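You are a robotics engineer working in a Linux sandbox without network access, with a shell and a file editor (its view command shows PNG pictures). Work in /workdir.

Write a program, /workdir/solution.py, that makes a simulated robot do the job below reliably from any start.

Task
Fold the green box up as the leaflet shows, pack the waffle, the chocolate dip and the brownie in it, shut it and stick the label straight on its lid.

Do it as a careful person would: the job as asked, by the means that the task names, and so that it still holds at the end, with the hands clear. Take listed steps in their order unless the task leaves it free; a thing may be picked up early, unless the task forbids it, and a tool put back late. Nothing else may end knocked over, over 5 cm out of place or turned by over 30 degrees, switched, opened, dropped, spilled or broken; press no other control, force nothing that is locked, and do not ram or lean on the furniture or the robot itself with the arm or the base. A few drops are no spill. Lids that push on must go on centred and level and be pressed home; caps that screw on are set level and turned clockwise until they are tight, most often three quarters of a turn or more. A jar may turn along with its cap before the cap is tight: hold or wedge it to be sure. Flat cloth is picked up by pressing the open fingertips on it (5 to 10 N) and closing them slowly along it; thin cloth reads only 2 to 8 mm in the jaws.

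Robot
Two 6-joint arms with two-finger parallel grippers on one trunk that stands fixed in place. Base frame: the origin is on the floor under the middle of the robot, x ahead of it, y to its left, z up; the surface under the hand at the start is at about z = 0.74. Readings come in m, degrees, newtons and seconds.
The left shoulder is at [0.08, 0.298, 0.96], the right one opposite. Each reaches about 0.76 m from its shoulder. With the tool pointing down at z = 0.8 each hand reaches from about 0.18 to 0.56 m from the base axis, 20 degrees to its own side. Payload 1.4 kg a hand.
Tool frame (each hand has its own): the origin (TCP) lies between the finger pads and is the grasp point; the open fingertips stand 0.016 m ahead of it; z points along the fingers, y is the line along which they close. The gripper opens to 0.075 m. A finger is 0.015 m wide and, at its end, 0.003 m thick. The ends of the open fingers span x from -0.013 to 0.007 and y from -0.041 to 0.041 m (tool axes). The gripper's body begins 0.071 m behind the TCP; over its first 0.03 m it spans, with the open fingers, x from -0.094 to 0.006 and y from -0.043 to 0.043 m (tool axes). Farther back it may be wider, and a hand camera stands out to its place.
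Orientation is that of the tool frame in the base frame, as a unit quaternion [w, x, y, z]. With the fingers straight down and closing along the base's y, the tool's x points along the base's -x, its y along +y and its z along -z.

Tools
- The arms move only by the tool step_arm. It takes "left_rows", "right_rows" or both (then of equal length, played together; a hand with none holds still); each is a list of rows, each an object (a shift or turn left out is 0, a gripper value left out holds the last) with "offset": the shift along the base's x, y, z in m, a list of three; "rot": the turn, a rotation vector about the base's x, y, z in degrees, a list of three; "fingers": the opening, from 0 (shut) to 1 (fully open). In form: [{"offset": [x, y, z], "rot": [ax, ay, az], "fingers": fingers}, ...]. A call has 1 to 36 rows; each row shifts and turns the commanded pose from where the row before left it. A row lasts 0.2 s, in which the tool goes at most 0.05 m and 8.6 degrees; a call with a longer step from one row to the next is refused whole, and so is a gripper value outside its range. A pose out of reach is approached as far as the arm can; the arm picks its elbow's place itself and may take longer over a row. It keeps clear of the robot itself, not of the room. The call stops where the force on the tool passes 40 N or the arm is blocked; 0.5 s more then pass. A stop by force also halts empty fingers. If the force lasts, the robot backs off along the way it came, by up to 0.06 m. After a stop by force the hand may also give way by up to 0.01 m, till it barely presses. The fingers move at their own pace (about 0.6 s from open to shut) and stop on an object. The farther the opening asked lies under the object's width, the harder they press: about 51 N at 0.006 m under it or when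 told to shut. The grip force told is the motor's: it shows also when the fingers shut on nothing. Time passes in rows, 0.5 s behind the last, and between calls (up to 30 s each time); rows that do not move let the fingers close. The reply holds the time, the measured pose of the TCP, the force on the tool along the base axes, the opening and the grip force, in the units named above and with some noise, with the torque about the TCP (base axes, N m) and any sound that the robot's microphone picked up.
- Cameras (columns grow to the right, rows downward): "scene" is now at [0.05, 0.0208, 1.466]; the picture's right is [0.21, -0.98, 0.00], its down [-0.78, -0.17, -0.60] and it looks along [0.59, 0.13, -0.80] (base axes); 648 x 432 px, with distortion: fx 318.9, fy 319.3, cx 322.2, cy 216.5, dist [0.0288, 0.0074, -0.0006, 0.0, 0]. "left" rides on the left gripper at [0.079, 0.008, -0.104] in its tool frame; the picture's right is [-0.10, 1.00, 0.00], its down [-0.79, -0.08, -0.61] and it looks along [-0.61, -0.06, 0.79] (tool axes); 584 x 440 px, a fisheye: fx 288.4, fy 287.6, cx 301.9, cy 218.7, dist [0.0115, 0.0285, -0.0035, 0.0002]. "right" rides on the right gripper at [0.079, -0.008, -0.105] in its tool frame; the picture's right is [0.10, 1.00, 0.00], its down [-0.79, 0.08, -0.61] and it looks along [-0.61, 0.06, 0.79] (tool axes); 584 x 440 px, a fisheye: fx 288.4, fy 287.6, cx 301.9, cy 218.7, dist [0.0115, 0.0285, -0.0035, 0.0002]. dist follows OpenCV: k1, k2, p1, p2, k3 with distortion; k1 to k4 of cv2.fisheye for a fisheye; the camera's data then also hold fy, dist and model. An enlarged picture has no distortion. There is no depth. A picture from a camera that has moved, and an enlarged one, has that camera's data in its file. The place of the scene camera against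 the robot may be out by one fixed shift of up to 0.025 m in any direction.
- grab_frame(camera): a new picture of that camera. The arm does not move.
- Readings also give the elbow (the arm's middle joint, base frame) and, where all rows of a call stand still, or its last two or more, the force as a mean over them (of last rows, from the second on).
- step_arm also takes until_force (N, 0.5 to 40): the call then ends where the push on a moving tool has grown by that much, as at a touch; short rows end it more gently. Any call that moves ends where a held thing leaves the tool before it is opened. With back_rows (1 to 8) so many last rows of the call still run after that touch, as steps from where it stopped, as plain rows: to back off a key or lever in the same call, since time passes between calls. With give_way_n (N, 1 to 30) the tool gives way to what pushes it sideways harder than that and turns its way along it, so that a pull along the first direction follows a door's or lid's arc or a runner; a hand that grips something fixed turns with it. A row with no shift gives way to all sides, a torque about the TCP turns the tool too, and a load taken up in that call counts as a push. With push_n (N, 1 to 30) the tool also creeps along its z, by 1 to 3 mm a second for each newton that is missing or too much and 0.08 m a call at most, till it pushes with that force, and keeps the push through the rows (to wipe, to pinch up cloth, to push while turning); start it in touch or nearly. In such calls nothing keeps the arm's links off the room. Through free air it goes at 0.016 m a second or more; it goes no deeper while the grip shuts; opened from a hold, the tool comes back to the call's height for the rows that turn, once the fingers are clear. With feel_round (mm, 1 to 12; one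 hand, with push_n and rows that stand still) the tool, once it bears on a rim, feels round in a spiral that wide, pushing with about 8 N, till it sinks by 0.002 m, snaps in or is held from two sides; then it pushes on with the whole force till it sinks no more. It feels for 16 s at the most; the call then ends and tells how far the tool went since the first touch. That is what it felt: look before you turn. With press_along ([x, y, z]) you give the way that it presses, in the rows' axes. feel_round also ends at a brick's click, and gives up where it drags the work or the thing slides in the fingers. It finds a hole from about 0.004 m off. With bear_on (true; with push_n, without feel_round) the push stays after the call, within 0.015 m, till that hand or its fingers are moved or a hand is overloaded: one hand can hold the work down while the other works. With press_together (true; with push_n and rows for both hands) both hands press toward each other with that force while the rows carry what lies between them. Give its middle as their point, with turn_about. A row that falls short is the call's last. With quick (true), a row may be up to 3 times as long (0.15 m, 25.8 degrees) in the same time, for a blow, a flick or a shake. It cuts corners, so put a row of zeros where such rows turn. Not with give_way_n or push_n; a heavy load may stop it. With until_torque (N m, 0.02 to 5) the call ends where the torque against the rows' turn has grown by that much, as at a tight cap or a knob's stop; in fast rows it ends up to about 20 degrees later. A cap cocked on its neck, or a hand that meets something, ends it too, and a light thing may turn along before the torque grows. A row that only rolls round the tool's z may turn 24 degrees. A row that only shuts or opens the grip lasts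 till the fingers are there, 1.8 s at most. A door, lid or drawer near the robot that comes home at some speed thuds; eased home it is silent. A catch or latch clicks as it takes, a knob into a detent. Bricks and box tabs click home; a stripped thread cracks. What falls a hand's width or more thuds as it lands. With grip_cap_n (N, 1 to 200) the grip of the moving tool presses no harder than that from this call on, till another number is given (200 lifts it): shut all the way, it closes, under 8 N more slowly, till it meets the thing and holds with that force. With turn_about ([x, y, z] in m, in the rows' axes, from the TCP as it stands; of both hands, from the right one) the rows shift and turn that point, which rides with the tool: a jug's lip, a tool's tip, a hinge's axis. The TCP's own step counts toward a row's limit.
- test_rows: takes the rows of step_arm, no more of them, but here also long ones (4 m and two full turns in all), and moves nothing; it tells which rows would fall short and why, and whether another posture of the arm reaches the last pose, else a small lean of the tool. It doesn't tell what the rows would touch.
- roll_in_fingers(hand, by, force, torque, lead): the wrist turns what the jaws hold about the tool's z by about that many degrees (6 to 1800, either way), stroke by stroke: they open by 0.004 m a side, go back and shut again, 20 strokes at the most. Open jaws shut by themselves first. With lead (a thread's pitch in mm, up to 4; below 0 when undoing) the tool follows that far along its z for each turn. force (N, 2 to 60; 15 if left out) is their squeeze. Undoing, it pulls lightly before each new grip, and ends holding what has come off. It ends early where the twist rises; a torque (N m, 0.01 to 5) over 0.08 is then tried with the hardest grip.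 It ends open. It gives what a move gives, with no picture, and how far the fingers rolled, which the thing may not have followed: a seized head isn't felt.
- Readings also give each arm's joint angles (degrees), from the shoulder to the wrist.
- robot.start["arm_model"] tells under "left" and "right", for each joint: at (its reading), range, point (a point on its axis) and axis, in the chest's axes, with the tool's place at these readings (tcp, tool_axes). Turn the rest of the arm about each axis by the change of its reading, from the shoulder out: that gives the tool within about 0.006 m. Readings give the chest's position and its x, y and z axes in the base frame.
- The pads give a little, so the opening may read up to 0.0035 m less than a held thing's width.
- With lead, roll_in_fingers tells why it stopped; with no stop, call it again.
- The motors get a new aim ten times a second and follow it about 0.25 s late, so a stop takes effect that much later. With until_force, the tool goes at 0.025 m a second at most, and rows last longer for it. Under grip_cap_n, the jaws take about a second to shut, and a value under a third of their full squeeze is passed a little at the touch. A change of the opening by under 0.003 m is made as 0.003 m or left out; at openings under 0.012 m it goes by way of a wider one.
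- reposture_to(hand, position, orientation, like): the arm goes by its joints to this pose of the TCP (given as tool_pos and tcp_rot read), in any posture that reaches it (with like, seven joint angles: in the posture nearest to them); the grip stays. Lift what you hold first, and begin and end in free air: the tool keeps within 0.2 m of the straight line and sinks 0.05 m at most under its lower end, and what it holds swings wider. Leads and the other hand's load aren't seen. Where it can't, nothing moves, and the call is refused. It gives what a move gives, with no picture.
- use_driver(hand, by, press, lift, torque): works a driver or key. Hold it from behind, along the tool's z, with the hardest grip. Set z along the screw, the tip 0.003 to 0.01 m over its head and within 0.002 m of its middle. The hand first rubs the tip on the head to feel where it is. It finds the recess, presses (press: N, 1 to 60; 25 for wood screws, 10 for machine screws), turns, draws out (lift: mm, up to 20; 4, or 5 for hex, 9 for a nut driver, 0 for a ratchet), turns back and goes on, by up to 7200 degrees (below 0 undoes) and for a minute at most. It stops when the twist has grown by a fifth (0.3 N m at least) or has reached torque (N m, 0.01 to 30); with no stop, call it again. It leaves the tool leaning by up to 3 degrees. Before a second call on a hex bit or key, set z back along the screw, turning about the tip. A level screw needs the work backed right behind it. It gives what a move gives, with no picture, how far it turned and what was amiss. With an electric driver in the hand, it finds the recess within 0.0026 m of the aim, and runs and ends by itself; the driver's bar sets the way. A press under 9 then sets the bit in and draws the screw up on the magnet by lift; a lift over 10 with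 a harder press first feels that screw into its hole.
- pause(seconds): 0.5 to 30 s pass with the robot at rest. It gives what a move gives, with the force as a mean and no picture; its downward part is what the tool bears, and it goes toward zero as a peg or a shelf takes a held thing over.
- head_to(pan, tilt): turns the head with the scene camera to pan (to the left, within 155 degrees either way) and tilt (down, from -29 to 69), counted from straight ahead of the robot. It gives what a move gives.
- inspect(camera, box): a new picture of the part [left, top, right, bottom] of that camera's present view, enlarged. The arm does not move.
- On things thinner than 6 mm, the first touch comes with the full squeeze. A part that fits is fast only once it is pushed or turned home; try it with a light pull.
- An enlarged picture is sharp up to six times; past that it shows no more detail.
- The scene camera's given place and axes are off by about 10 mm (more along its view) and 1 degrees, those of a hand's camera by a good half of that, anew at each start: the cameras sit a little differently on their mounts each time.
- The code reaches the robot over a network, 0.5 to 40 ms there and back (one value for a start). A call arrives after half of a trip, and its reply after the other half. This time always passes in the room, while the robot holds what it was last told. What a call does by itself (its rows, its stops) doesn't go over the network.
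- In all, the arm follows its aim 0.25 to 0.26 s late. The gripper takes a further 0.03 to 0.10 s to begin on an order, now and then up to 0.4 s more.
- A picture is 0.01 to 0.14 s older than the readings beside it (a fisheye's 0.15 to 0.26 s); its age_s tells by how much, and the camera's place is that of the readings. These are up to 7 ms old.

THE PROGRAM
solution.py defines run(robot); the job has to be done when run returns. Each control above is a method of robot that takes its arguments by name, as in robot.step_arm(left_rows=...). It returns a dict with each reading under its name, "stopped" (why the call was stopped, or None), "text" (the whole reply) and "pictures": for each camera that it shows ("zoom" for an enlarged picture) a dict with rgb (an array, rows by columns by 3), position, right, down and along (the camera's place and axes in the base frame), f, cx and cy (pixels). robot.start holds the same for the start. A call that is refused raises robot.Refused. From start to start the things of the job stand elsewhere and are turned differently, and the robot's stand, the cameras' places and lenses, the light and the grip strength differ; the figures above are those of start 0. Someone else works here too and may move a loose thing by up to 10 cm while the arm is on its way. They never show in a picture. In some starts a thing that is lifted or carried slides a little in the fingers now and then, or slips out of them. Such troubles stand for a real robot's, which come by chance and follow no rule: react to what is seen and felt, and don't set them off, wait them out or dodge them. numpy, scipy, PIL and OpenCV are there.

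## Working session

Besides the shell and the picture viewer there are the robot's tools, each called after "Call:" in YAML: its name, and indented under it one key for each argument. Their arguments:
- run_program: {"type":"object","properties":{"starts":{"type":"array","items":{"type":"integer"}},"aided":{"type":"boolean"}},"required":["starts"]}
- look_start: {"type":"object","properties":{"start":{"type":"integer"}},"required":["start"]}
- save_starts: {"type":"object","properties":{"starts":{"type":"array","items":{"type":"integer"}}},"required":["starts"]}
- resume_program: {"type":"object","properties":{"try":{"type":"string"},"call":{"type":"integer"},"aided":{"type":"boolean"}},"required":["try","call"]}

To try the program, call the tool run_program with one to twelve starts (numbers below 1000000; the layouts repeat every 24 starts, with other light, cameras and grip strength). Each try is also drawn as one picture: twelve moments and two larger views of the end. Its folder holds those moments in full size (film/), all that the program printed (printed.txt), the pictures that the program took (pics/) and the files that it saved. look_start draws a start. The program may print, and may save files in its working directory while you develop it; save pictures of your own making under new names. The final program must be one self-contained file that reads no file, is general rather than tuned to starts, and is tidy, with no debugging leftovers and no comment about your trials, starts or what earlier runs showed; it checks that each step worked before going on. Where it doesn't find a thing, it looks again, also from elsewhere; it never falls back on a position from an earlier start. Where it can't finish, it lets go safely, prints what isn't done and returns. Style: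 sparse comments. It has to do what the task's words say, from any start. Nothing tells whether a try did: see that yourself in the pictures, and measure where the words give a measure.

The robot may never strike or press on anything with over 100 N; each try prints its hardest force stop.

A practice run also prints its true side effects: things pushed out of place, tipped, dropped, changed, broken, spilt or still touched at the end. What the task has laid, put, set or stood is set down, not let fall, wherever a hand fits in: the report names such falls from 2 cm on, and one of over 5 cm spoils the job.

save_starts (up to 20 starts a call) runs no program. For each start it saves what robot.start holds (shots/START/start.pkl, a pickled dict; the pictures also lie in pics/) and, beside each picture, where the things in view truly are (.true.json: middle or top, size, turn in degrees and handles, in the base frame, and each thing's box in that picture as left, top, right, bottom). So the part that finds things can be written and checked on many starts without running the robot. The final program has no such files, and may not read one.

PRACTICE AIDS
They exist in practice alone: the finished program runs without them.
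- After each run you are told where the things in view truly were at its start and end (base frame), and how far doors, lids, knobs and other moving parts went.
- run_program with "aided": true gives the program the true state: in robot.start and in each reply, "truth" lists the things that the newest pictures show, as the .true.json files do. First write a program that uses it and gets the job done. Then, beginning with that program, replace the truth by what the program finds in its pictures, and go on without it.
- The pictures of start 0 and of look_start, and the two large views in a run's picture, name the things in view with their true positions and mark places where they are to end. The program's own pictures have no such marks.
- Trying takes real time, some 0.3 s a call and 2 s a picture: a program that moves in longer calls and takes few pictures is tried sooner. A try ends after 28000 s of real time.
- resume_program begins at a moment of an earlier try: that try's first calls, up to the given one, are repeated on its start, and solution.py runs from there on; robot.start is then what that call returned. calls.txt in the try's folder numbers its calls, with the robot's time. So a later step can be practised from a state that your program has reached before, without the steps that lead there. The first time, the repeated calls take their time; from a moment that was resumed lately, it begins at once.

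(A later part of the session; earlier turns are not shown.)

Call:
run_program:
  starts: [0]
  aided: true

```text
start 0: the program ran to its end; ended at 1 s after 12 calls; force stops 0; side effects: none; picture: runs/003_start0/film.png
truly, at the start (base frame, m): green box middle [0.432, 0.085, 0.741], turned -76.0 degrees; waffle middle [0.457, 0.403, 0.749], turned 129.0 degrees; green box inside top [0.435, 0.086, 0.743], turned -76.0 degrees; chocolate dip middle [0.32, 0.573, 0.748], turned -28.0 degrees; brownie middle [0.336, 0.398, 0.748], turned 170.0 degrees; label middle [0.402, -0.283, 0.815], turned -84.0 degrees; label feeder middle [0.439, -0.279, 0.777], turned -84.0 degrees; green box left inner wall middle [0.379, 0.29, 0.741], turned to 0.0 degrees (shut 90.0, open 0.0); green box left front ear middle [0.309, 0.185, 0.741], turned to -0.0 degrees (shut 90.0, open 0.0); green box left wall top middle [0.388, 0.255, 0.741], turned to 0.0 degrees (shut 90.0, open 0.0); green box left outer wall middle [0.397, 0.219, 0.741], turned to 0.0 degrees (shut 90.0, open 0.0); green box left back ear middle [0.491, 0.233, 0.741], turned to 0.0 degrees (shut 90.0, open 0.0); green box front wall middle [0.339, 0.062, 0.741], turned to 0.0 degrees (shut 90.0, open 0.0); green box right inner wall middle [0.485, -0.119, 0.741], turned to 0.0 degrees (shut 90.0, open 0.0); green box back wall middle [0.524, 0.109, 0.741], turned to -0.0 degrees (shut 90.0, open 0.0); green box right front ear middle [0.372, -0.062, 0.741], turned to -0.0 degrees (shut 90.0, open 0.0)
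truly, at the end (base frame, m): green box middle [0.432, 0.085, 0.741], turned -76.0 degrees; waffle middle [0.457, 0.403, 0.749], turned 129.0 degrees; green box inside top [0.435, 0.086, 0.743], turned -76.0 degrees; chocolate dip middle [0.32, 0.573, 0.748], turned -28.0 degrees; brownie middle [0.336, 0.398, 0.748], turned 170.0 degrees; label middle [0.402, -0.283, 0.815], turned -84.0 degrees; label feeder middle [0.439, -0.279, 0.777], turned -84.0 degrees; green box left inner wall middle [0.379, 0.29, 0.741], turned to 0.0 degrees (shut 90.0, open 0.0); green box left front ear middle [0.309, 0.185, 0.741], turned to -0.0 degrees (shut 90.0, open 0.0); green box left wall top middle [0.388, 0.255, 0.741], turned to 0.0 degrees (shut 90.0, open 0.0); green box left outer wall middle [0.397, 0.219, 0.741], turned to 0.0 degrees (shut 90.0, open 0.0); green box left back ear middle [0.491, 0.233, 0.741], turned to 0.0 degrees (shut 90.0, open 0.0); green box front wall middle [0.339, 0.062, 0.741], turned to 0.0 degrees (shut 90.0, open 0.0); green box right inner wall middle [0.485, -0.119, 0.741], turned to 0.0 degrees (shut 90.0, open 0.0); green box right front ear middle [0.372, -0.062, 0.741], turned to -0.0 degrees (shut 90.0, open 0.0); green box back wall middle [0.524, 0.109, 0.741], turned to -0.0 degrees (shut 90.0, open 0.0)
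truly, parts that move: green box left inner wall turns from 90 (shut) to 0 (open) degrees: 0 at the start, 0 to 0 on the way, 0 at the end; green box left front ear turns from 90 (shut) to 0 (open) degrees: -0 at the start, -0 to -0 on the way, -0 at the end; green box left wall top turns from 90 (shut) to 0 (open) degrees: 0 at the start, 0 to 0 on the way, 0 at the end; green box left outer wall turns from 90 (shut) to 0 (open) degrees: 0 at the start, 0 to 0 on the way, 0 at the end; green box left back ear turns from 90 (shut) to 0 (open) degrees: 0 at the start, 0 to 0 on the way, 0 at the end; green box front wall turns from 90 (shut) to 0 (open) degrees: 0 at the start, 0 to 0 on the way, 0 at the end; green box right inner wall turns from 90 (shut) to 0 (open) degrees: 0 at the start, 0 to 0 on the way, 0 at the end; green box back wall turns from 90 (shut) to 0 (open) degrees: -0 at the start, -0 to -0 on the way, -0 at the end
[0.435, 0.086, 0.743], 'size': [0.162, 0.096], 'yaw': -76.0}, {'name': 'chocolate dip', 'centre': [0.32, 0.573, 0.748], 'size': [0.052, 0.052, 0.017], 'yaw': -28.0, 'tilt': 0, 'foot_top_z': [0.74, 0.757]}, {'name': 'brownie', 'centre': [0.336, 0.398, 0.748], 'size': [0.065, 0.045, 0.016], 'yaw': 170.0, 'tilt': 0, 'foot_top_z': [0.74, 0.756]}, {'name': 'label', 'centre': [0.402, -0.283, 0.815], 'size': [0.06, 0.09, 0.0], 'yaw': -84.0, 'tilt': 0, 'foot_top_z': [0.814, 0.816]}, {'name': 'label feeder', 'centre': [0.439, -0.279, 0.777], 'size': [0.12, 0.118, 0.075], 'yaw': -84.0, 'tilt': 0, 'foot_top_z': [0.74, 0.815]}, {'name': 'green box left inner wall', 'centre': [0.379, 0.29, 0.741], 'handles': [[0.372, 0.315, 0.741]], 'moves': 'turns', 'axis': [0.97, 0.25, 0.0], 'pivot': [0.387, 0.258, 0.741], 'now': 0.0, 'shut_open': [90.0, 0.0]}, {'name':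 'green box left front ear', 'centre': [0.309, 0.185, 0.741], 'handles': [[0.307, 0.208, 0.741]], 'moves': 'turns', 'axis': [0.97, 0.25, 0.0], 'pivot': [0.313, 0.158, 0.741], 'now': -0.0, 'shut_open': [90.0, 0.0]}, {'name': 'green box left wall top', 'centre': [0.388, 0.255, 0.741], 'moves': 'turns', 'axis': [0.97, 0.25, 0.0], 'pivot': [0.389, 0.251, 0.741], 'now': 0.0, 'shut_open': [90.0, 0.0]}, {'name': 'green box left outer wall', 'centre': [0.397, 0.219, 0.741], 'moves': 'turns', 'axis': [0.97, 0.25, 0.0], 'pivot': [0.406, 0.185, 0.741], 'now': 0.0, 'shut_open': [90.0, 0.0]}, {'name': 'green box left back ear', 'centre': [0.491, 0.233, 0.741], 'handles': [[0.482, 0.253, 0.741]], 'moves': 'turns', 'axis': [0.97, 0.25, 0.0], 'pivot': [0.5, 0.206, 0.741], 'now': 0.0, 'shut_open': [90.0, 0.0]}, {'name': 'green box front wall', 'centre': [0.339, 0.062, 0.741], 'moves': 'turns', 'axis': [-0.25, 0.97, 0.0], 'pivot': [0.372, 0.07, 0.741], 'now': 0.0, 'shut_open': [90.0, 0.0]}, {'name': 'green box right inner wall', 'centre': [0.485, -0.119, 0.741], 'handles': [[0.491, -0.144, 0.741]], 'moves': 'turns', 'axis': [-0.97, -0.25, 0.0], 'pivot': [0.476, -0.087, 0.741], 'now': 0.0, 'shut_open': [90.0, 0.0]}, {'name': 'green box right front ear', 'centre': [0.372, -0.062, 0.741], 'handles': [[0.382, -0.082, 0.741]], 'moves': 'turns', 'axis': [-0.97, -0.25, 0.0], 'pivot': [0.363, -0.035, 0.741], 'now': -0.0, 'shut_open': [90.0, 0.0]}, {'name': 'green box back wall', 'centre': [0.524, 0.109, 0.741], 'moves': 'turns', 'axis': [0.25, -0.97, 0.0], 'pivot': [0.491, 0.101, 0.741], 'now': -0.0, 'shut_open': [90.0, 0.0]}], 'pictures': {}}
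```

```bash
cd /workdir; ls -R runs/003_start0 | head -60; cut -c1-700 runs/003_start0/printed.txt | grep -v "^{'name" | head -80; cat runs/003_start0/calls.txt | cut -c1-200
```

```text
runs/003_start0:
blank.png
blankB.png
blankL.png
blankR.png
calls.txt
feed.png
film
film.png
leaf.png
leaf1.png
leaf2.png
leaf3.png
leaf4.png
pics
printed.txt
solution.py

runs/003_start0/film:
00_0s.png
01_0s.png
02_0s.png
03_0s.png
04_0s.png
05_0s.png
06_1s.png
07_1s.png
08_1s.png
09_1s.png
10_1s.png
11_1s.png

runs/003_start0/pics:
000_left.json
000_left.png
000_right.json
000_right.png
000_scene.json
000_scene.png
001_zoom.json
001_zoom.png
002_zoom.json
002_zoom.png
003_zoom.json
003_zoom.png
004_zoom.json
004_zoom.png
005_zoom.json
005_zoom.png
006_zoom.json
006_zoom.png
007_zoom.json
007_zoom.png
008_zoom.json
008_zoom.png
009_zoom.json
009_zoom.png
010_zoom.json
010_zoom.png
['Refused', 'start']
leaf {'position': array([0.05  , 0.0208, 1.466 ]), 'right': array([ 0.2115, -0.9774,  0.    ]), 'down': array([-0.781 , -0.169 , -0.6012]), 'along': array([ 0.5876,  0.1272, -0.7991]), 'f': 938.5, 'cx': 228.0, 'cy': 499.0, 'age_s': 0.129, 'rgb': (436, 648, 3)}
leaf1 {'position': array([0.05  , 0.0208, 1.466 ]), 'right': array([ 0.2115, -0.9774,  0.    ]), 'down': array([-0.781 , -0.169 , -0.6012]), 'along': array([ 0.5876,  0.1272, -0.7991]), 'f': 2173.5, 'cx': 338.7, 'cy': 1056.5, 'age_s': 0.133, 'rgb': (436, 648, 3)}
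leaf2 {'position': array([0.05  , 0.0208, 1.466 ]), 'right': array([ 0.2115, -0.9774,  0.    ]), 'down': array([-0.781 , -0.169 , -0.6012]), 'along': array([ 0.5876,  0.1272, -0.7991]), 'f': 2162.9, 'cx': -132.9, 'cy': 1018.3, 'age_s': 0.126, 'rgb': (436, 648, 3)}
leaf3 {'position': array([0.05  , 0.0208, 1.466 ]), 'right': array([ 0.2115, -0.9774,  0.    ]), 'down': array([-0.781 , -0.169 , -0.6012]), 'along': array([ 0.5876,  0.1272, -0.7991]), 'f': 2160.2, 'cx': 358.9, 'cy': 817.5, 'age_s': 0.119, 'rgb': (436, 648, 3)}
leaf4 {'position': array([0.05  , 0.0208, 1.466 ]), 'right': array([ 0.2115, -0.9774,  0.    ]), 'down': array([-0.781 , -0.169 , -0.6012]), 'along': array([ 0.5876,  0.1272, -0.7991]), 'f': 1749.6, 'cx': 7.9, 'cy': 608.1, 'age_s': 0.122, 'rgb': (436, 648, 3)}
blank {'position': array([0.05  , 0.0208, 1.466 ]), 'right': array([ 0.2115, -0.9774,  0.    ]), 'down': array([-0.781 , -0.169 , -0.6012]), 'along': array([ 0.5876,  0.1272, -0.7991]), 'f': 873.0, 'cx': 289.3, 'cy': 113.3, 'age_s': 0.115, 'rgb': (436, 648, 3)}
blankL {'position': array([0.05  , 0.0208, 1.466 ]), 'right': array([ 0.2115, -0.9774,  0.    ]), 'down': array([-0.781 , -0.169 , -0.6012]), 'along': array([ 0.5876,  0.1272, -0.7991]), 'f': 1472.6, 'cx': 527.3, 'cy': -108.4, 'age_s': 0.108, 'rgb': (436, 648, 3)}
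blankR {'position': array([0.05  , 0.0208, 1.466 ]), 'right': array([ 0.2115, -0.9774,  0.    ]), 'down': array([-0.781 , -0.169 , -0.6012]), 'along': array([ 0.5876,  0.1272, -0.7991]), 'f': 1471.3, 'cx': -33.4, 'cy': -108.0, 'age_s': 0.134, 'rgb': (436, 648, 3)}
blankB {'position': array([0.05  , 0.0208, 1.466 ]), 'right': array([ 0.2115, -0.9774,  0.    ]), 'down': array([-0.781 , -0.169 , -0.6012]), 'along': array([ 0.5876,  0.1272, -0.7991]), 'f': 1592.7, 'cx': 260.2, 'cy': 208.0, 'age_s': 0.128, 'rgb': (436, 648, 3)}
feed {'position': array([0.05  , 0.0208, 1.466 ]), 'right': array([ 0.2115, -0.9774,  0.    ]), 'down': array([-0.781 , -0.169 , -0.6012]), 'along': array([ 0.5876,  0.1272, -0.7991]), 'f': 1648.4, 'cx': -607.7, 'cy': -195.9, 'age_s': 0.121, 'rgb': (436, 648, 3)}
5.17 times; it has an f, cx and cy of its own
t: 1.4
left_tool_pos: [0.2816, 0.282, 0.9684]
left_tcp_rot: [0.004, 0.001, 1.0, 0.004]
left_wrist_force: [-0.3, -0.1, -1.1]
left_ft_torque: [0.0, -0.02, 0.01]
left_grip_width: 0.075
left_grasp_force: 0.0
left_joint angles: [4.2, -1.6, 0.0, 108.7, 72.4, 90.5, 4.1]
left_elbow: [0.073, 0.299, 1.2239]
right_tool_pos: [0.3127, -0.3607, 0.9494]
right_tcp_rot: [-0.009, 0.006, 1.0, -0.004]
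right_wrist_force: [0.0, 0.4, 0.0]
right_ft_torque: [0.03, -0.02, 0.02]
right_grip_width: 0.075
right_grasp_force: 0.1
right_joint angles: [-11.3, 7.9, 0.0, 103.3, 69.7, 90.6, -10.6]
right_elbow: [0.1149, -0.311, 1.221]
left joints allow a turn about the tool's z of: [130.0, -120.0]
chest position: [-0.0001, 0.0001, 0.9599]
chest axes: [[1.0, 0.0, 0.0], [0.0, 1.0, 0.0], [0.0, 0.0, 1.0]]
head pan, tilt: [12.2, 53.0]
dict_keys(['stopped', 'text', 't', 'left_tool_pos', 'left_tcp_rot', 'left_wrist_force', 'left_ft_torque', 'left_grip_width', 'left_grasp_force', 'left_joint angles', 'left_elbow', 'right_tool_pos', 'right_tcp_rot', 'right_wrist_force', 'right_ft_torque', 'right_grip_width', 'right_grasp_force', 'right_joint angles', 'right_elbow', "left joints allow a turn about the tool's z of", 'chest position', 'chest axes', 'head pan, tilt', 'truth', 'pictures']) dict_keys([])
[{'name': 'green box', 'centre': [0.432, 0.085, 0.741], 'size': [0.206, 0.123, 0.003], 'yaw': -76.0, 'tilt': 0, 'foot_top_z': [0.74, 0.743]}, {'name': 'waffle', 'centre': [0.457, 0.403, 0.749], 'size': [0.12, 0.056, 0.018], 'yaw': 129.0, 'tilt': 0, 'foot_top_z': [0.74, 0.758]}, {'name': 'green box inside', 'top': [0.435, 0.086, 0.743], 'size': [0.162, 0.096], 'yaw': -76.0}, {'name': 'chocolate dip', 'centre': [0.32, 0.573, 0.748], 'size': [0.052, 0.052, 0.017], 'yaw': -28.0, 'tilt': 0, 'foot_top_z': [0.74, 0.757]}, {'name': 'brownie', 'centre': [0.336, 0.398, 0.748], 'size': [0.065, 0.045, 0.016], 'yaw': 170.0, 'tilt': 0, 'foot_top_z': [0.74, 0.756]}, {'name': 'label', 'centre': [0.402, -0.2
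{'stopped': None, 'text': 'left hand would fall short: row 1 (row 1: joint 4 at its end (1 is at the shoulder); short by 0.331 m and 0.0 degrees; no clear posture reaches the last pose from here)', 'left hand would fall short': 'row 1 (row 1: joint 4 at its end (1 is at the shoulder); short by 0.331 m and 0.0 degrees; no clear posture reaches the last pose from here)', 'truth': [{'name': 'green box', 'centre': [0.432, 0.085, 0.741], 'size': [0.206, 0.123, 0.003], 'yaw': -76.0, 'tilt': 0, 'foot_top_z': [0.74, 0.743]}, {'name': 'waffle', 'centre': [0.457, 0.403, 0.749], 'size': [0.12, 0.056, 0.018], 'yaw': 129.0, 'tilt': 0, 'foot_top_z': [0.74, 0.758]}, {'name': 'green box inside', 'top': [0.4
1 0.1 s inspect
2 0.1 s inspect
3 0.2 s inspect
4 0.2 s inspect
5 0.3 s inspect
6 0.4 s inspect
7 0.4 s inspect
8 0.5 s inspect
9 0.6 s inspect
10 0.6 s inspect
11 1.4 s step_arm
12 1.4 s test_rows
```

View /workdir/runs/003_start0/leaf.png

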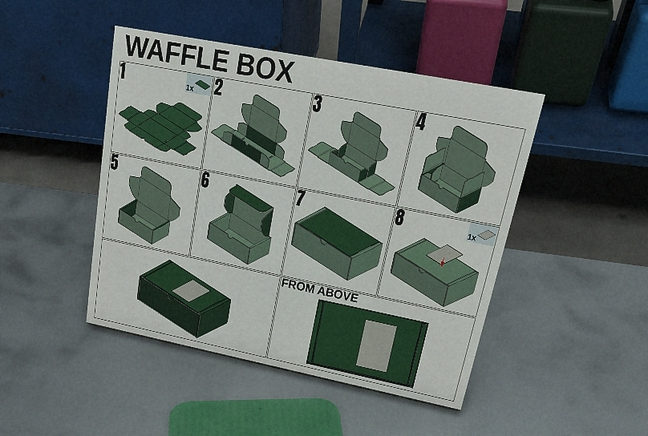

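View /workdir/runs/003_start0/blank.png

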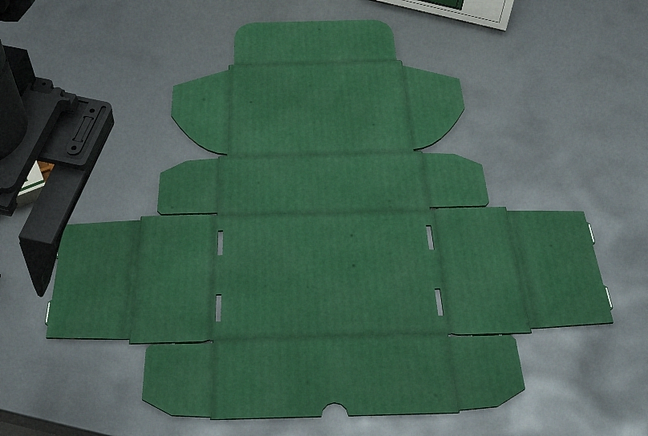

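```bash
cd /workdir/runs/003_start0; python3 -c "
import cv2,numpy as np
r=lambda n:cv2.resize(cv2.imread(n+'.png'),None,fx=1.5,fy=1.5,interpolation=cv2.INTER_CUBIC)
cv2.imwrite('/workdir/tmp/a.png',np.vstack([np.hstack([r('leaf1'),r('leaf2')]),np.hstack([r('leaf3'),r('leaf4')])]))
cv2.imwrite('/workdir/tmp/b.png',np.vstack([np.hstack([r('blankL'),r('blankR')]),np.hstack([r('blankB'),r('feed')])]))
"
```

```text
(no output)
```

View /workdir/tmp/a.png

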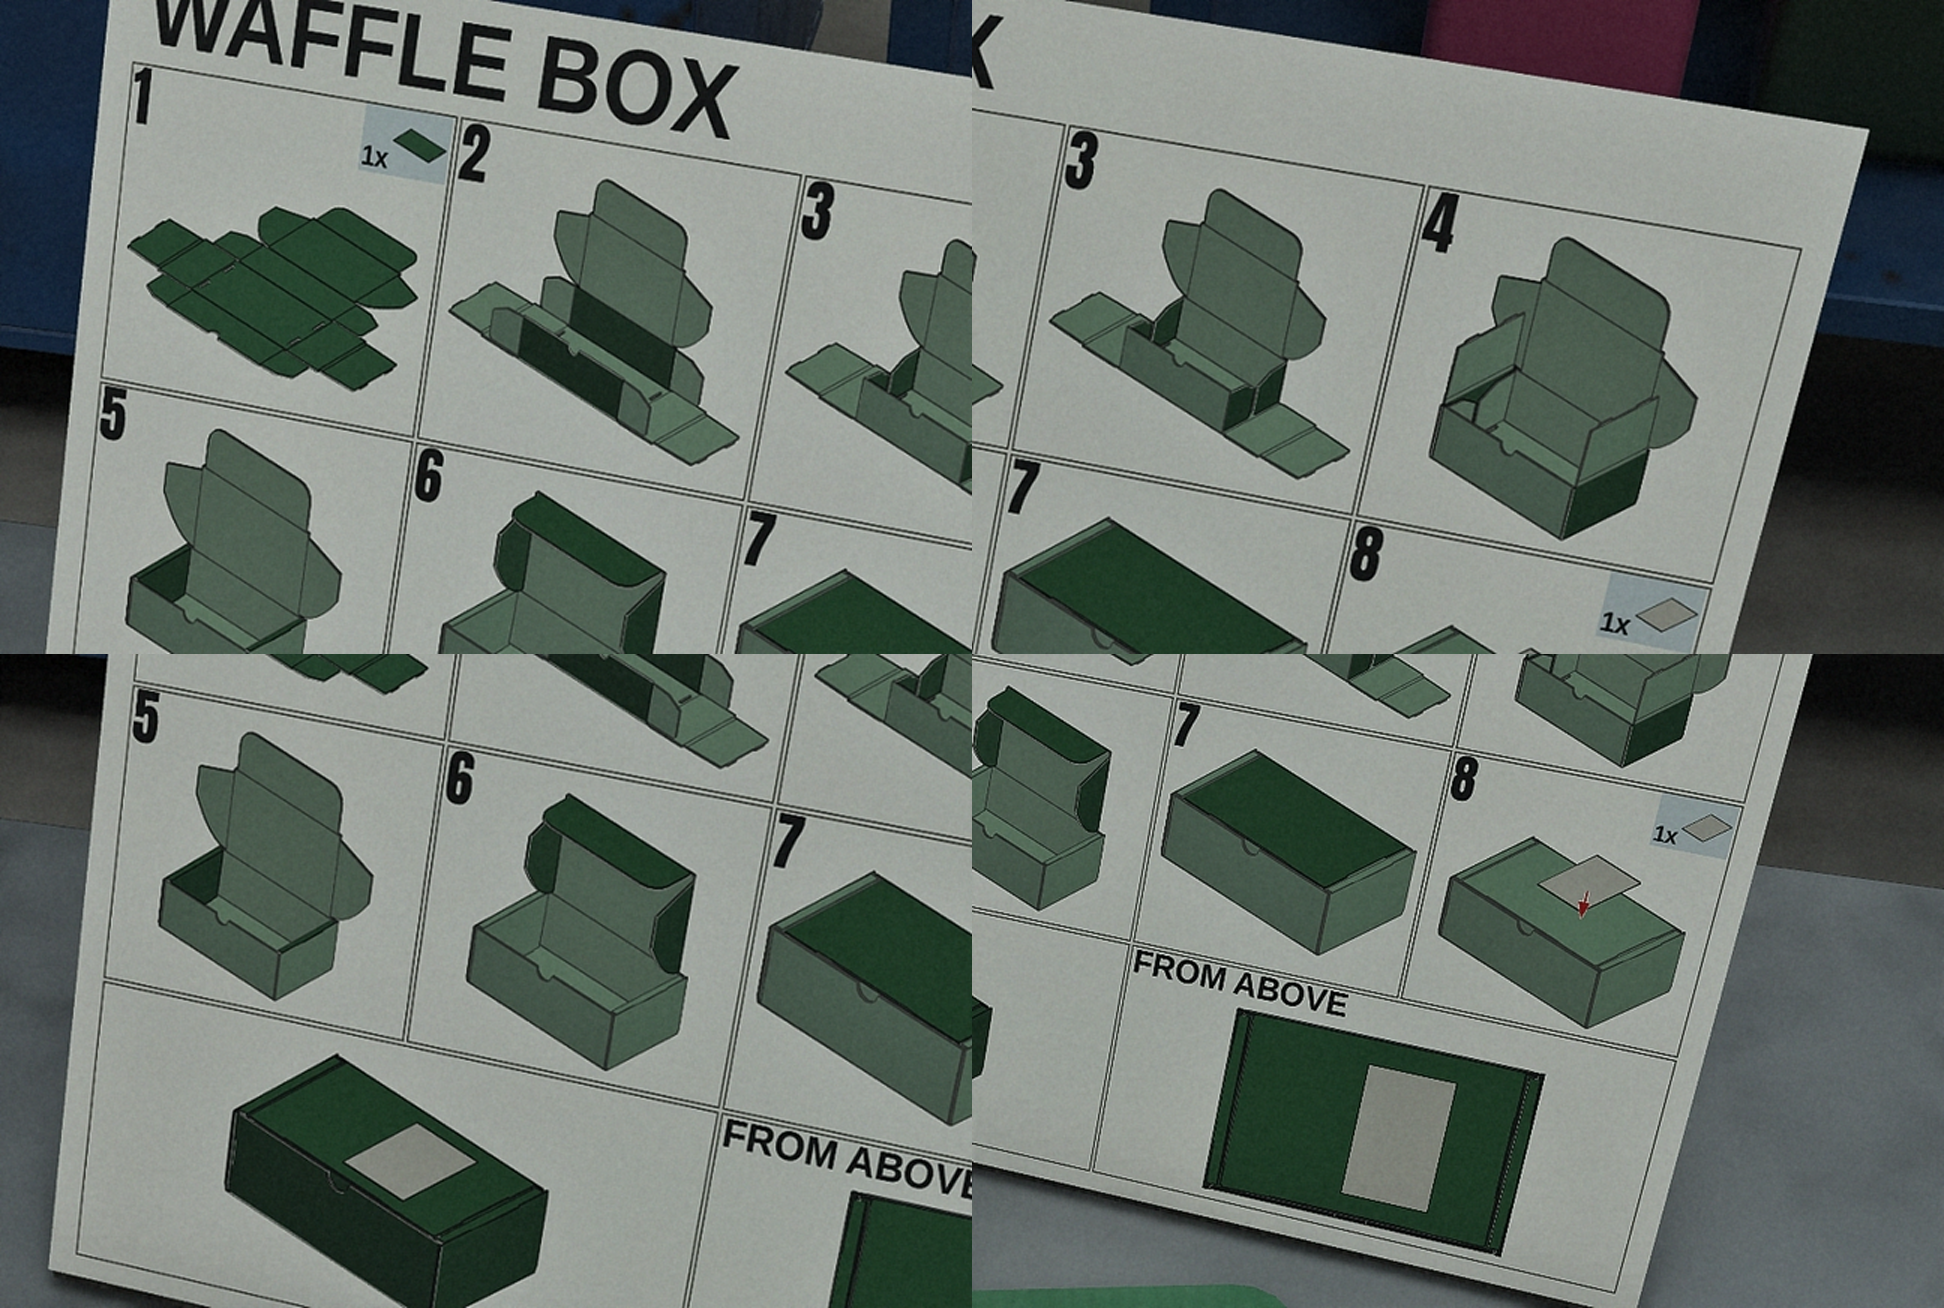

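View /workdir/tmp/b.png

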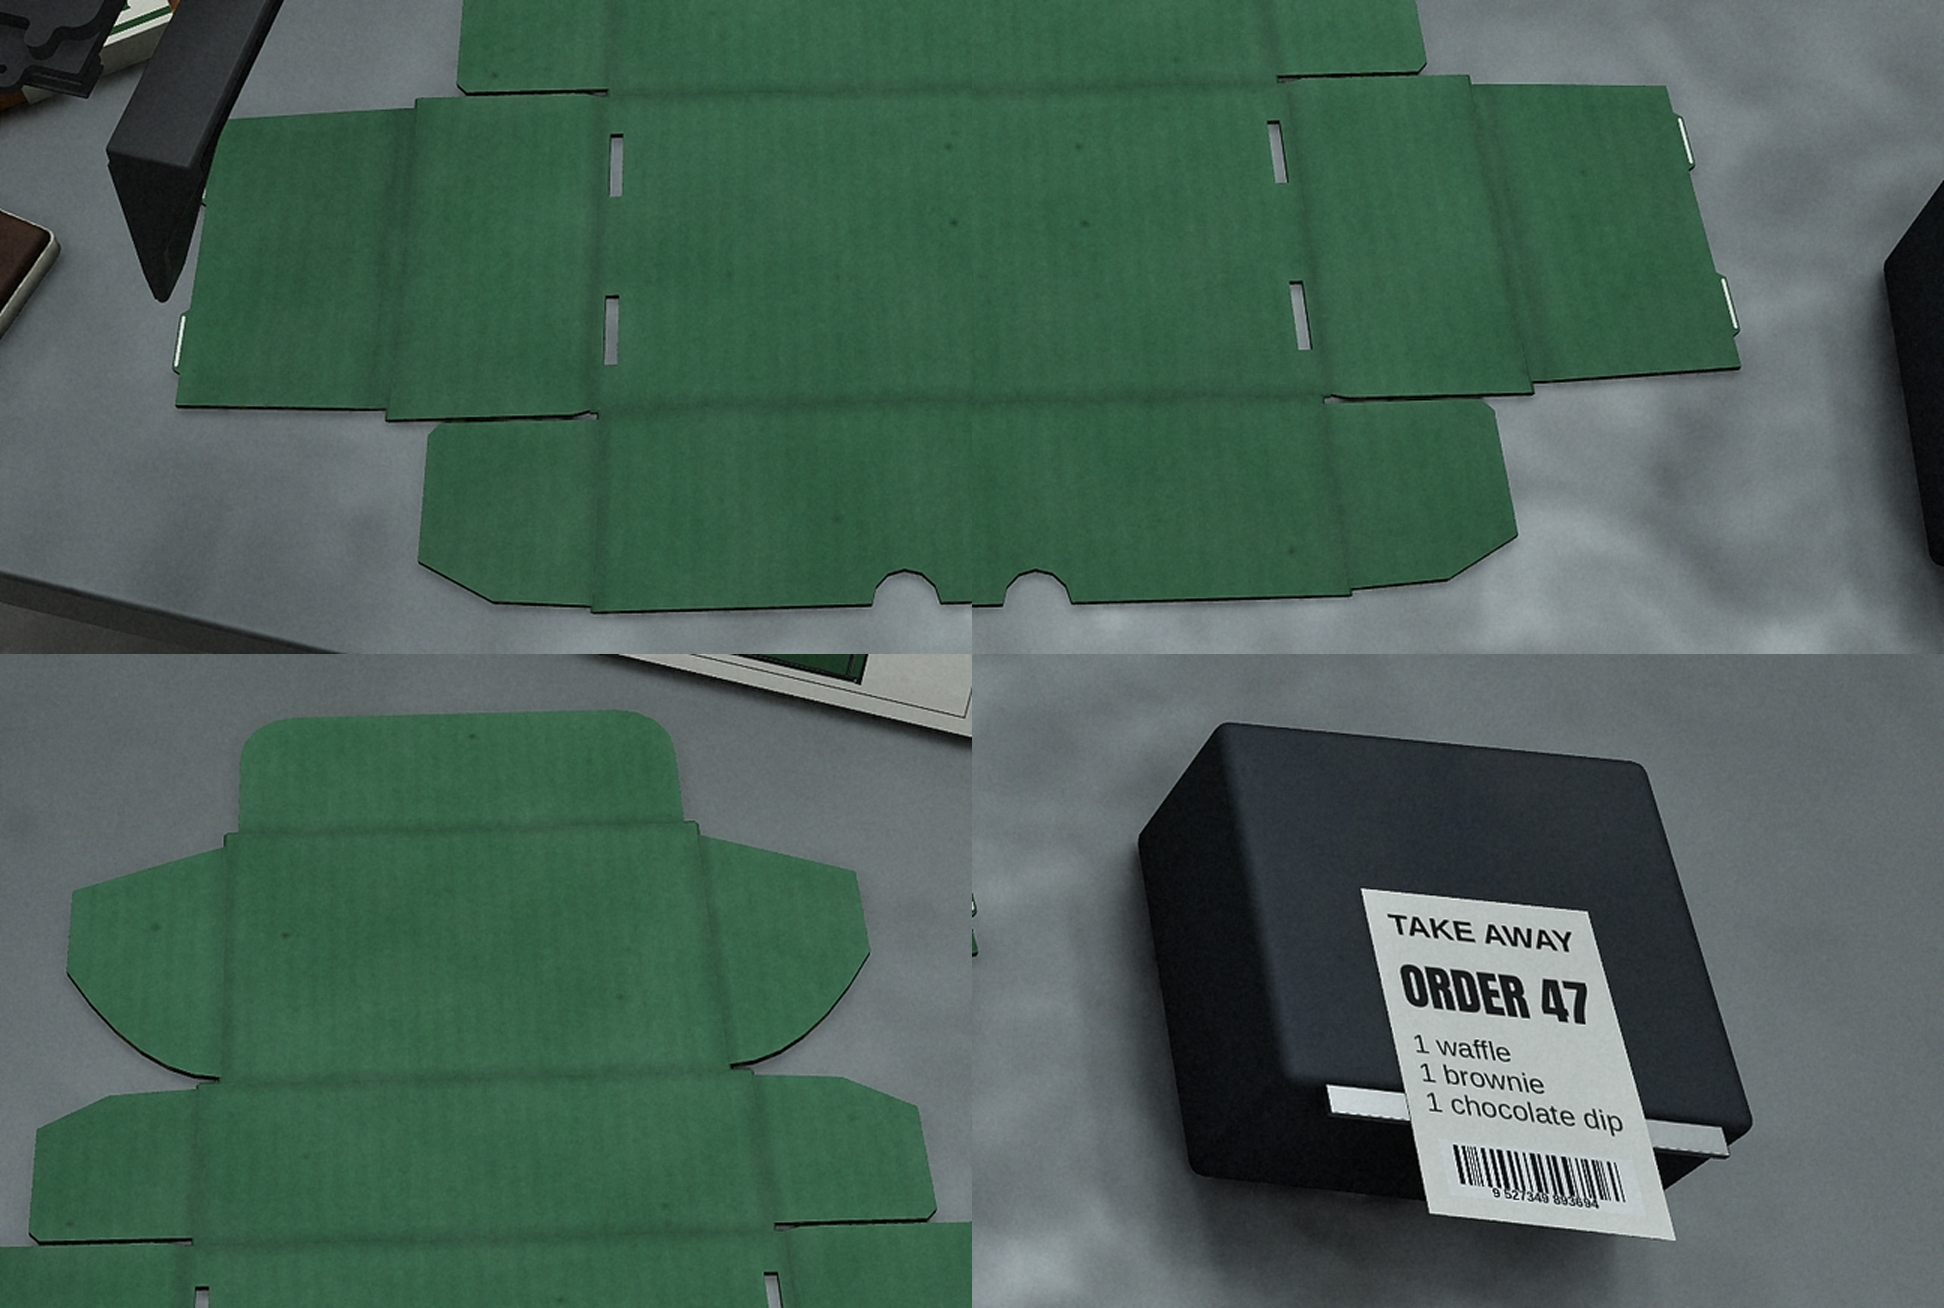

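View /workdir/runs/003_start0/film.png

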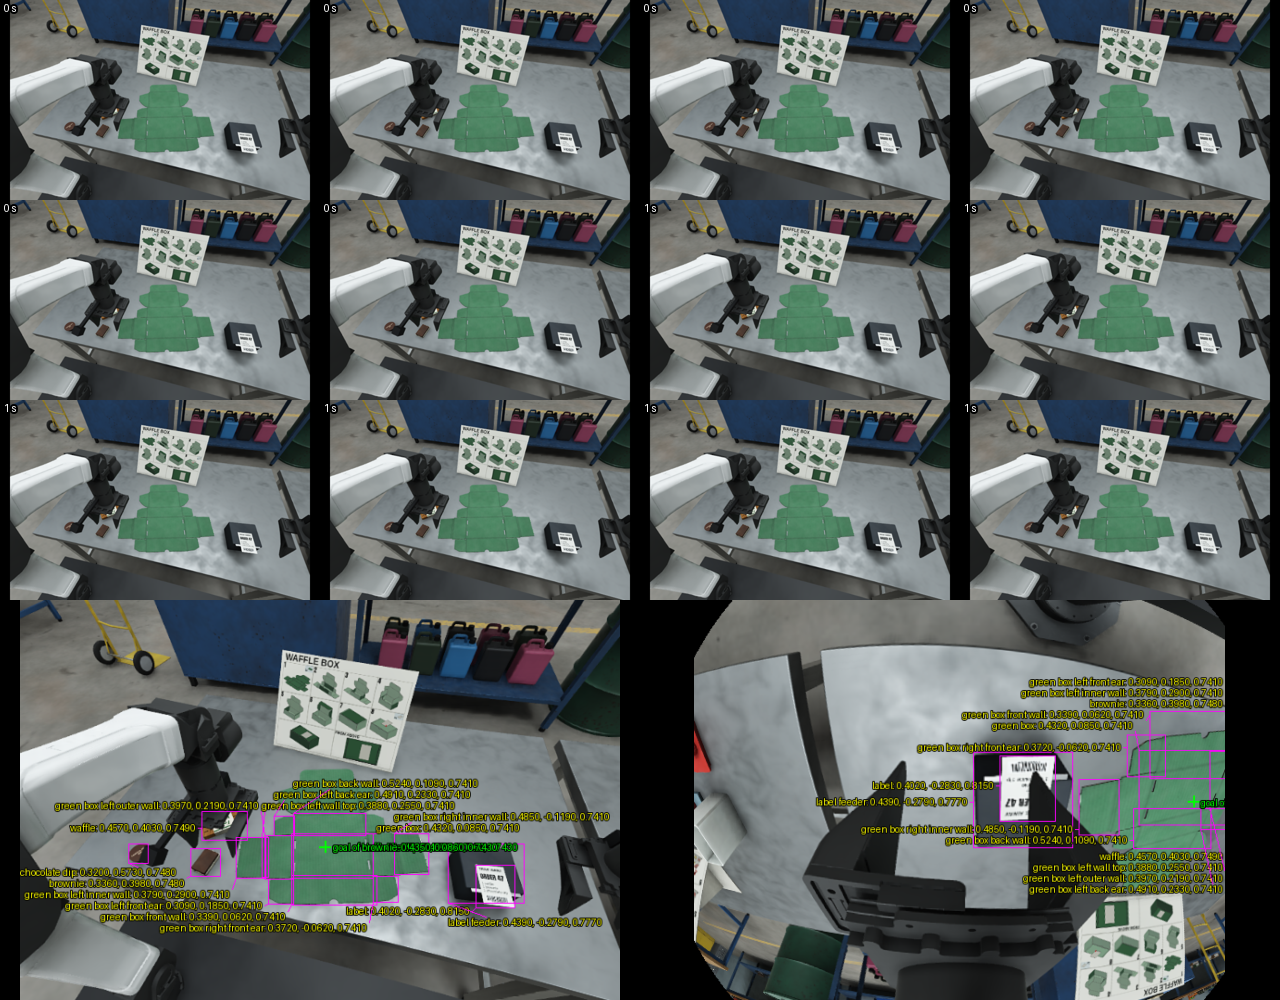

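```bash
cd /workdir; cat > tmp/geo.py <<'EOF'
import json,numpy as np,collections
acc=collections.defaultdict(list)
for s in range(24):
    T={}
    for c in ['scene','left','right']:
        for t in json.load(open(f'shots/{s}/pics/000_{c}.true.json'))['things']: T[t['name']]=t
    b=T['green box']; c=np.array(b['centre'][:2])
    # refine yaw
    a=np.radians(b['yaw']); u=np.array([np.cos(a),np.sin(a)]); v=np.array([-u[1],u[0]])
    for n,t in T.items():
        if n.startswith('green box '):
            for k in ['pivot','centre','top']:
                if k in t:
                    d=np.array(t[k][:2])-c; acc[n,k].append([d@u,d@v,t[k][2]])
            if 'handles' in t:
                d=np.array(t['handles'][0][:2])-c; acc[n,'h'].append([d@u,d@v,0])
for k in sorted(acc): print(k,len(acc[k]),np.round(np.mean(acc[k],0)*1000,1))
EOF
python3 tmp/geo.py; python3 -c "import mujoco" ; python3 -c "import numba"; python3 -c "import matplotlib; print('mpl')"; which gcc g++
```

```text
('green box back wall', 'centre') 18 [-1.00e-01  9.56e+01  7.41e+02]
('green box back wall', 'pivot') 18 [-2.00e-01  6.15e+01  7.41e+02]
('green box front wall', 'centre') 20 [-2.00e-01 -9.53e+01  7.41e+02]
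('green box front wall', 'pivot') 20 [-2.00e-01 -6.16e+01  7.41e+02]
('green box inside', 'top') 24 [ -0.   4. 743.]
('green box left back ear', 'centre') 6 [-128.   94.  741.]
('green box left back ear', 'h') 6 [-149.6   90.2    0. ]
('green box left back ear', 'pivot') 6 [-100.    96.1  741. ]
('green box left front ear', 'centre') 20 [-127.6  -94.4  741. ]
('green box left front ear', 'h') 20 [-149.5  -90.3    0. ]
('green box left front ear', 'pivot') 20 [-100.1  -96.3  741. ]
('green box left inner wall', 'centre') 9 [-2.117e+02 -2.000e-01  7.410e+02]
('green box left inner wall', 'h') 9 [-237.5   -0.3    0. ]
('green box left inner wall', 'pivot') 9 [-1.783e+02 -2.000e-01  7.410e+02]
('green box left lid wing', 'centre') 6 [-117.3  190.3  741. ]
('green box left lid wing', 'h') 6 [-142.8  202.7    0. ]
('green box left lid wing', 'pivot') 6 [-91.9 187.9 741. ]
('green box left outer wall', 'centre') 16 [-1.377e+02  1.000e-01  7.410e+02]
('green box left outer wall', 'pivot') 16 [-103.5   -0.   741. ]
('green box left wall top', 'centre') 15 [-1.75e+02 -1.00e-01  7.41e+02]
('green box left wall top', 'pivot') 15 [-1.715e+02 -1.000e-01  7.410e+02]
('green box lid', 'centre') 6 [5.000e-01 1.896e+02 7.410e+02]
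('green box lid', 'pivot') 6 [2.000e-01 1.297e+02 7.410e+02]
('green box right back ear', 'centre') 20 [127.5  94.2 741. ]
('green box right back ear', 'h') 20 [149.4  90.2   0. ]
('green box right back ear', 'pivot') 20 [ 99.7  96.2 741. ]
('green box right front ear', 'centre') 19 [127.3 -94.  741. ]
('green box right front ear', 'h') 19 [149.2 -90.1   0. ]
('green box right front ear', 'pivot') 19 [ 99.7 -96.2 741. ]
('green box right inner wall', 'centre') 20 [2.113e+02 1.000e-01 7.410e+02]
('green box right inner wall', 'h') 20 [2.372e+02 1.000e-01 0.000e+00]
('green box right inner wall', 'pivot') 20 [1.779e+02 1.000e-01 7.410e+02]
('green box right lid wing', 'centre') 11 [117.5 190.  741. ]
('green box right lid wing', 'h') 11 [143.  202.3   0. ]
('green box right lid wing', 'pivot') 11 [ 92.2 187.8 741. ]
('green box right outer wall', 'centre') 19 [137.3   0.  741. ]
('green box right outer wall', 'pivot') 19 [1.031e+02 1.000e-01 7.410e+02]
('green box right wall top', 'centre') 20 [174.8   0.  741. ]
('green box right wall top', 'pivot') 20 [ 1.712e+02 -1.000e-01  7.410e+02]
('green box tuck flap', 'centre') 5 [  0.9 279.8 741. ]
('green box tuck flap', 'h') 5 [  0.8 302.4   0. ]
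('green box tuck flap', 'pivot') 5 [5.000e-01 2.491e+02 7.410e+02]Traceback (most recent call last):
  File "<string>", line 1, in <module>
    import numba
ModuleNotFoundError: No module named 'numba'
Traceback (most recent call last):
  File "<string>", line 1, in <module>
    import matplotlib; print('mpl')
    ^^^^^^^^^^^^^^^^^
ModuleNotFoundError: No module named 'matplotlib'
which: no gcc in (/usr/local/sbin:/usr/local/bin:/usr/sbin:/usr/bin:/sbin:/bin)
which: no g++ in (/usr/local/sbin:/usr/local/bin:/usr/sbin:/usr/bin:/sbin:/bin)
```

```bash
cd /workdir; cat > solution.py <<'EOF'
import numpy as np, pickle, cv2
from scipy.spatial.transform import Rotation as Ro
def rot(q): return Ro.from_quat([q[1],q[2],q[3],q[0]]).as_matrix()
def run(robot):
    log=open('log.txt','w')
    st={'r':robot.start}
    cmd={h:[np.array(robot.start[h+'_tool_pos']),rot(robot.start[h+'_tcp_rot'])] for h in('left','right')}
    def go(h,p,R,f=None,v=0.04):
        p=np.array(p,float); p0,R0=cmd[h]
        w=Ro.from_matrix(R@R0.T).as_rotvec(degrees=True)
        n=int(max(1,np.ceil(np.linalg.norm(p-p0)/v),np.ceil(np.linalg.norm(w)/8)))
        row={'offset':list((p-p0)/n),'rot':list(w/n)}
        if f is not None: row['fingers']=f
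        r=robot.step_arm(**{h+'_rows':[row]*n+[{}]*2}); cmd[h]=[p,R]; st['r']=r
        print(h,np.round(p,4),'err mm',np.round((np.array(r[h+'_tool_pos'])-p)*1000,1),'rot',np.round(Ro.from_matrix(rot(r[h+'_tcp_rot'])@R.T).as_rotvec(degrees=True),1),r[h+'_wrist_force'],r['stopped'],r['t'],file=log)
        return r
    D=np.diag([-1.,1,-1])
    Rz=lambda a:Ro.from_euler('z',a,degrees=True).as_matrix()
    Ry=lambda a:Ro.from_euler('y',a,degrees=True).as_matrix()
    Rx=lambda a:Ro.from_euler('x',a,degrees=True).as_matrix()
    go('left',[0.25,0.5,1.0],D)
    shots=[]
    def shot(name):
        r=st['r']; p=robot.start['pictures']['scene']
        c=np.array(r['right_tool_pos'])+rot(r['right_tcp_rot'])@np.array([-0.02,0,-0.06])
        d=c-p['position']; z=d@p['along']; x=p['f']*(d@p['right'])/z+p['cx']; y=p['f']*(d@p['down'])/z+p['cy']
        hw=0.13*p['f']/z
        q=robot.inspect(camera='scene',box=[int(x-1.5*hw),int(y-hw),int(x+1.5*hw),int(y+hw)])['pictures']['zoom']
        cv2.imwrite(name+'.png',q['rgb'][:,:,::-1])
        shots.append((name,q,{k:v for k,v in r.items() if k not in('pictures','truth')}))
    P=[0.40,-0.02,0.90]
    for i,(R,f) in enumerate([(D,1),(D,0),(Rz(90)@D,0),(Rx(45)@Rz(90)@D,0),(Rx(60)@D,0),(Rx(60)@D,1),(Rx(60)@Ry(-30)@D,0.3),(Rz(50)@Ry(-70)@D,1),(Rz(50)@Ry(-70)@D@Rz(-60),0),(Rz(50)@Ry(-70)@D@Rz(60),0)]):
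        go('right',P,R,f); go('right',P,R,f)
        shot('g%d'%i)
        if i<2:
            q=robot.grab_frame(camera='right')['pictures']['right']; shots.append(('h%d'%i,q,None)); cv2.imwrite('h%d.png'%i,q['rgb'][:,:,::-1])
    go('right',P,D,1)
    for k in range(6): go('right',np.array(P)+[0,0,-0.002*(k+1)],D)
    for k in range(6): go('right',np.array(P)+[0,0,-0.012+0.002*(k+1)],D)
    for k in range(6): go('right',np.array(P)+[0.002*(k+1),0,0],D)
    for k in range(6): go('right',np.array(P)+[0.012-0.002*(k+1),0,0],D)
    r=robot.pause(seconds=3); print(r['right_tool_pos'],file=log)
    pickle.dump(shots,open('shots.pkl','wb'))
EOF
```

```text
(no output)
```

Call:
run_program:
  starts: [0]

```text
start 0: the program ran to its end; ended at 74 s after 59 calls; force stops 0; side effects: none; picture: runs/004_start0/film.png
truly, at the start (base frame, m): green box middle [0.432, 0.085, 0.741], turned -76.0 degrees; waffle middle [0.457, 0.403, 0.749], turned 129.0 degrees; green box inside top [0.435, 0.086, 0.743], turned -76.0 degrees; chocolate dip middle [0.32, 0.573, 0.748], turned -28.0 degrees; brownie middle [0.336, 0.398, 0.748], turned 170.0 degrees; label middle [0.402, -0.283, 0.815], turned -84.0 degrees; label feeder middle [0.439, -0.279, 0.777], turned -84.0 degrees; green box left inner wall middle [0.379, 0.29, 0.741], turned to 0.0 degrees (shut 90.0, open 0.0); green box left front ear middle [0.309, 0.185, 0.741], turned to -0.0 degrees (shut 90.0, open 0.0); green box left wall top middle [0.388, 0.255, 0.741], turned to 0.0 degrees (shut 90.0, open 0.0); green box left outer wall middle [0.397, 0.219, 0.741], turned to 0.0 degrees (shut 90.0, open 0.0); green box left back ear middle [0.491, 0.233, 0.741], turned to 0.0 degrees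 (shut 90.0, open 0.0); green box front wall middle [0.339, 0.062, 0.741], turned to 0.0 degrees (shut 90.0, open 0.0); green box right inner wall middle [0.485, -0.119, 0.741], turned to 0.0 degrees (shut 90.0, open 0.0); green box back wall middle [0.524, 0.109, 0.741], turned to -0.0 degrees (shut 90.0, open 0.0); green box right front ear middle [0.372, -0.062, 0.741], turned to -0.0 degrees (shut 90.0, open 0.0)
truly, at the end (base frame, m): green box middle [0.432, 0.085, 0.741], turned -76.0 degrees; waffle middle [0.457, 0.403, 0.749], turned 129.0 degrees; green box inside top [0.435, 0.086, 0.743], turned -76.0 degrees; chocolate dip middle [0.32, 0.573, 0.748], turned -28.0 degrees; brownie middle [0.336, 0.398, 0.748], turned 170.0 degrees; label middle [0.402, -0.283, 0.815], turned -84.0 degrees; green box right front ear middle [0.372, -0.062, 0.741], turned to -0.0 degrees (shut 90.0, open 0.0); green box right outer wall middle [0.466, -0.048, 0.741], turned to 0.0 degrees (shut 90.0, open 0.0); green box right wall top middle [0.475, -0.084, 0.741], turned to 0.0 degrees (shut 90.0, open 0.0); green box front wall middle [0.339, 0.062, 0.741], turned to 0.0 degrees (shut 90.0, open 0.0); green box right inner wall middle [0.485, -0.119, 0.741], turned to 0.0 degrees (shut 90.0, open 0.0); green box right back ear middle [0.555, -0.014, 0.741], turned to 0.0 degrees (shut 90.0, open 0.0); green box back wall middle [0.524, 0.109, 0.741], turned to -0.0 degrees (shut 90.0, open 0.0); green box left front ear middle [0.309, 0.185, 0.741], turned to -0.0 degrees (shut 90.0, open 0.0); label feeder middle [0.439, -0.279, 0.777], turned -84.0 degrees; green box left outer wall middle [0.397, 0.219, 0.741], turned to 0.0 degrees (shut 90.0, open 0.0)
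truly, parts that move: green box left inner wall turns from 90 (shut) to 0 (open) degrees: 0 at the start, 0 to 0 on the way, 0 at the end; green box left front ear turns from 90 (shut) to 0 (open) degrees: -0 at the start, -0 to -0 on the way, -0 at the end; green box left wall top turns from 90 (shut) to 0 (open) degrees: 0 at the start, 0 to 0 on the way, 0 at the end; green box left outer wall turns from 90 (shut) to 0 (open) degrees: 0 at the start, 0 to 0 on the way, 0 at the end; green box left back ear turns from 90 (shut) to 0 (open) degrees: 0 at the start, 0 to 0 on the way, 0 at the end; green box front wall turns from 90 (shut) to 0 (open) degrees: 0 at the start, 0 to 0 on the way, 0 at the end; green box right inner wall turns from 90 (shut) to 0 (open) degrees: 0 at the start, 0 to 0 on the way, 0 at the end; green box back wall turns from 90 (shut) to 0 (open) degrees: -0 at the start, -0 to -0 on the way, -0 at the end
```

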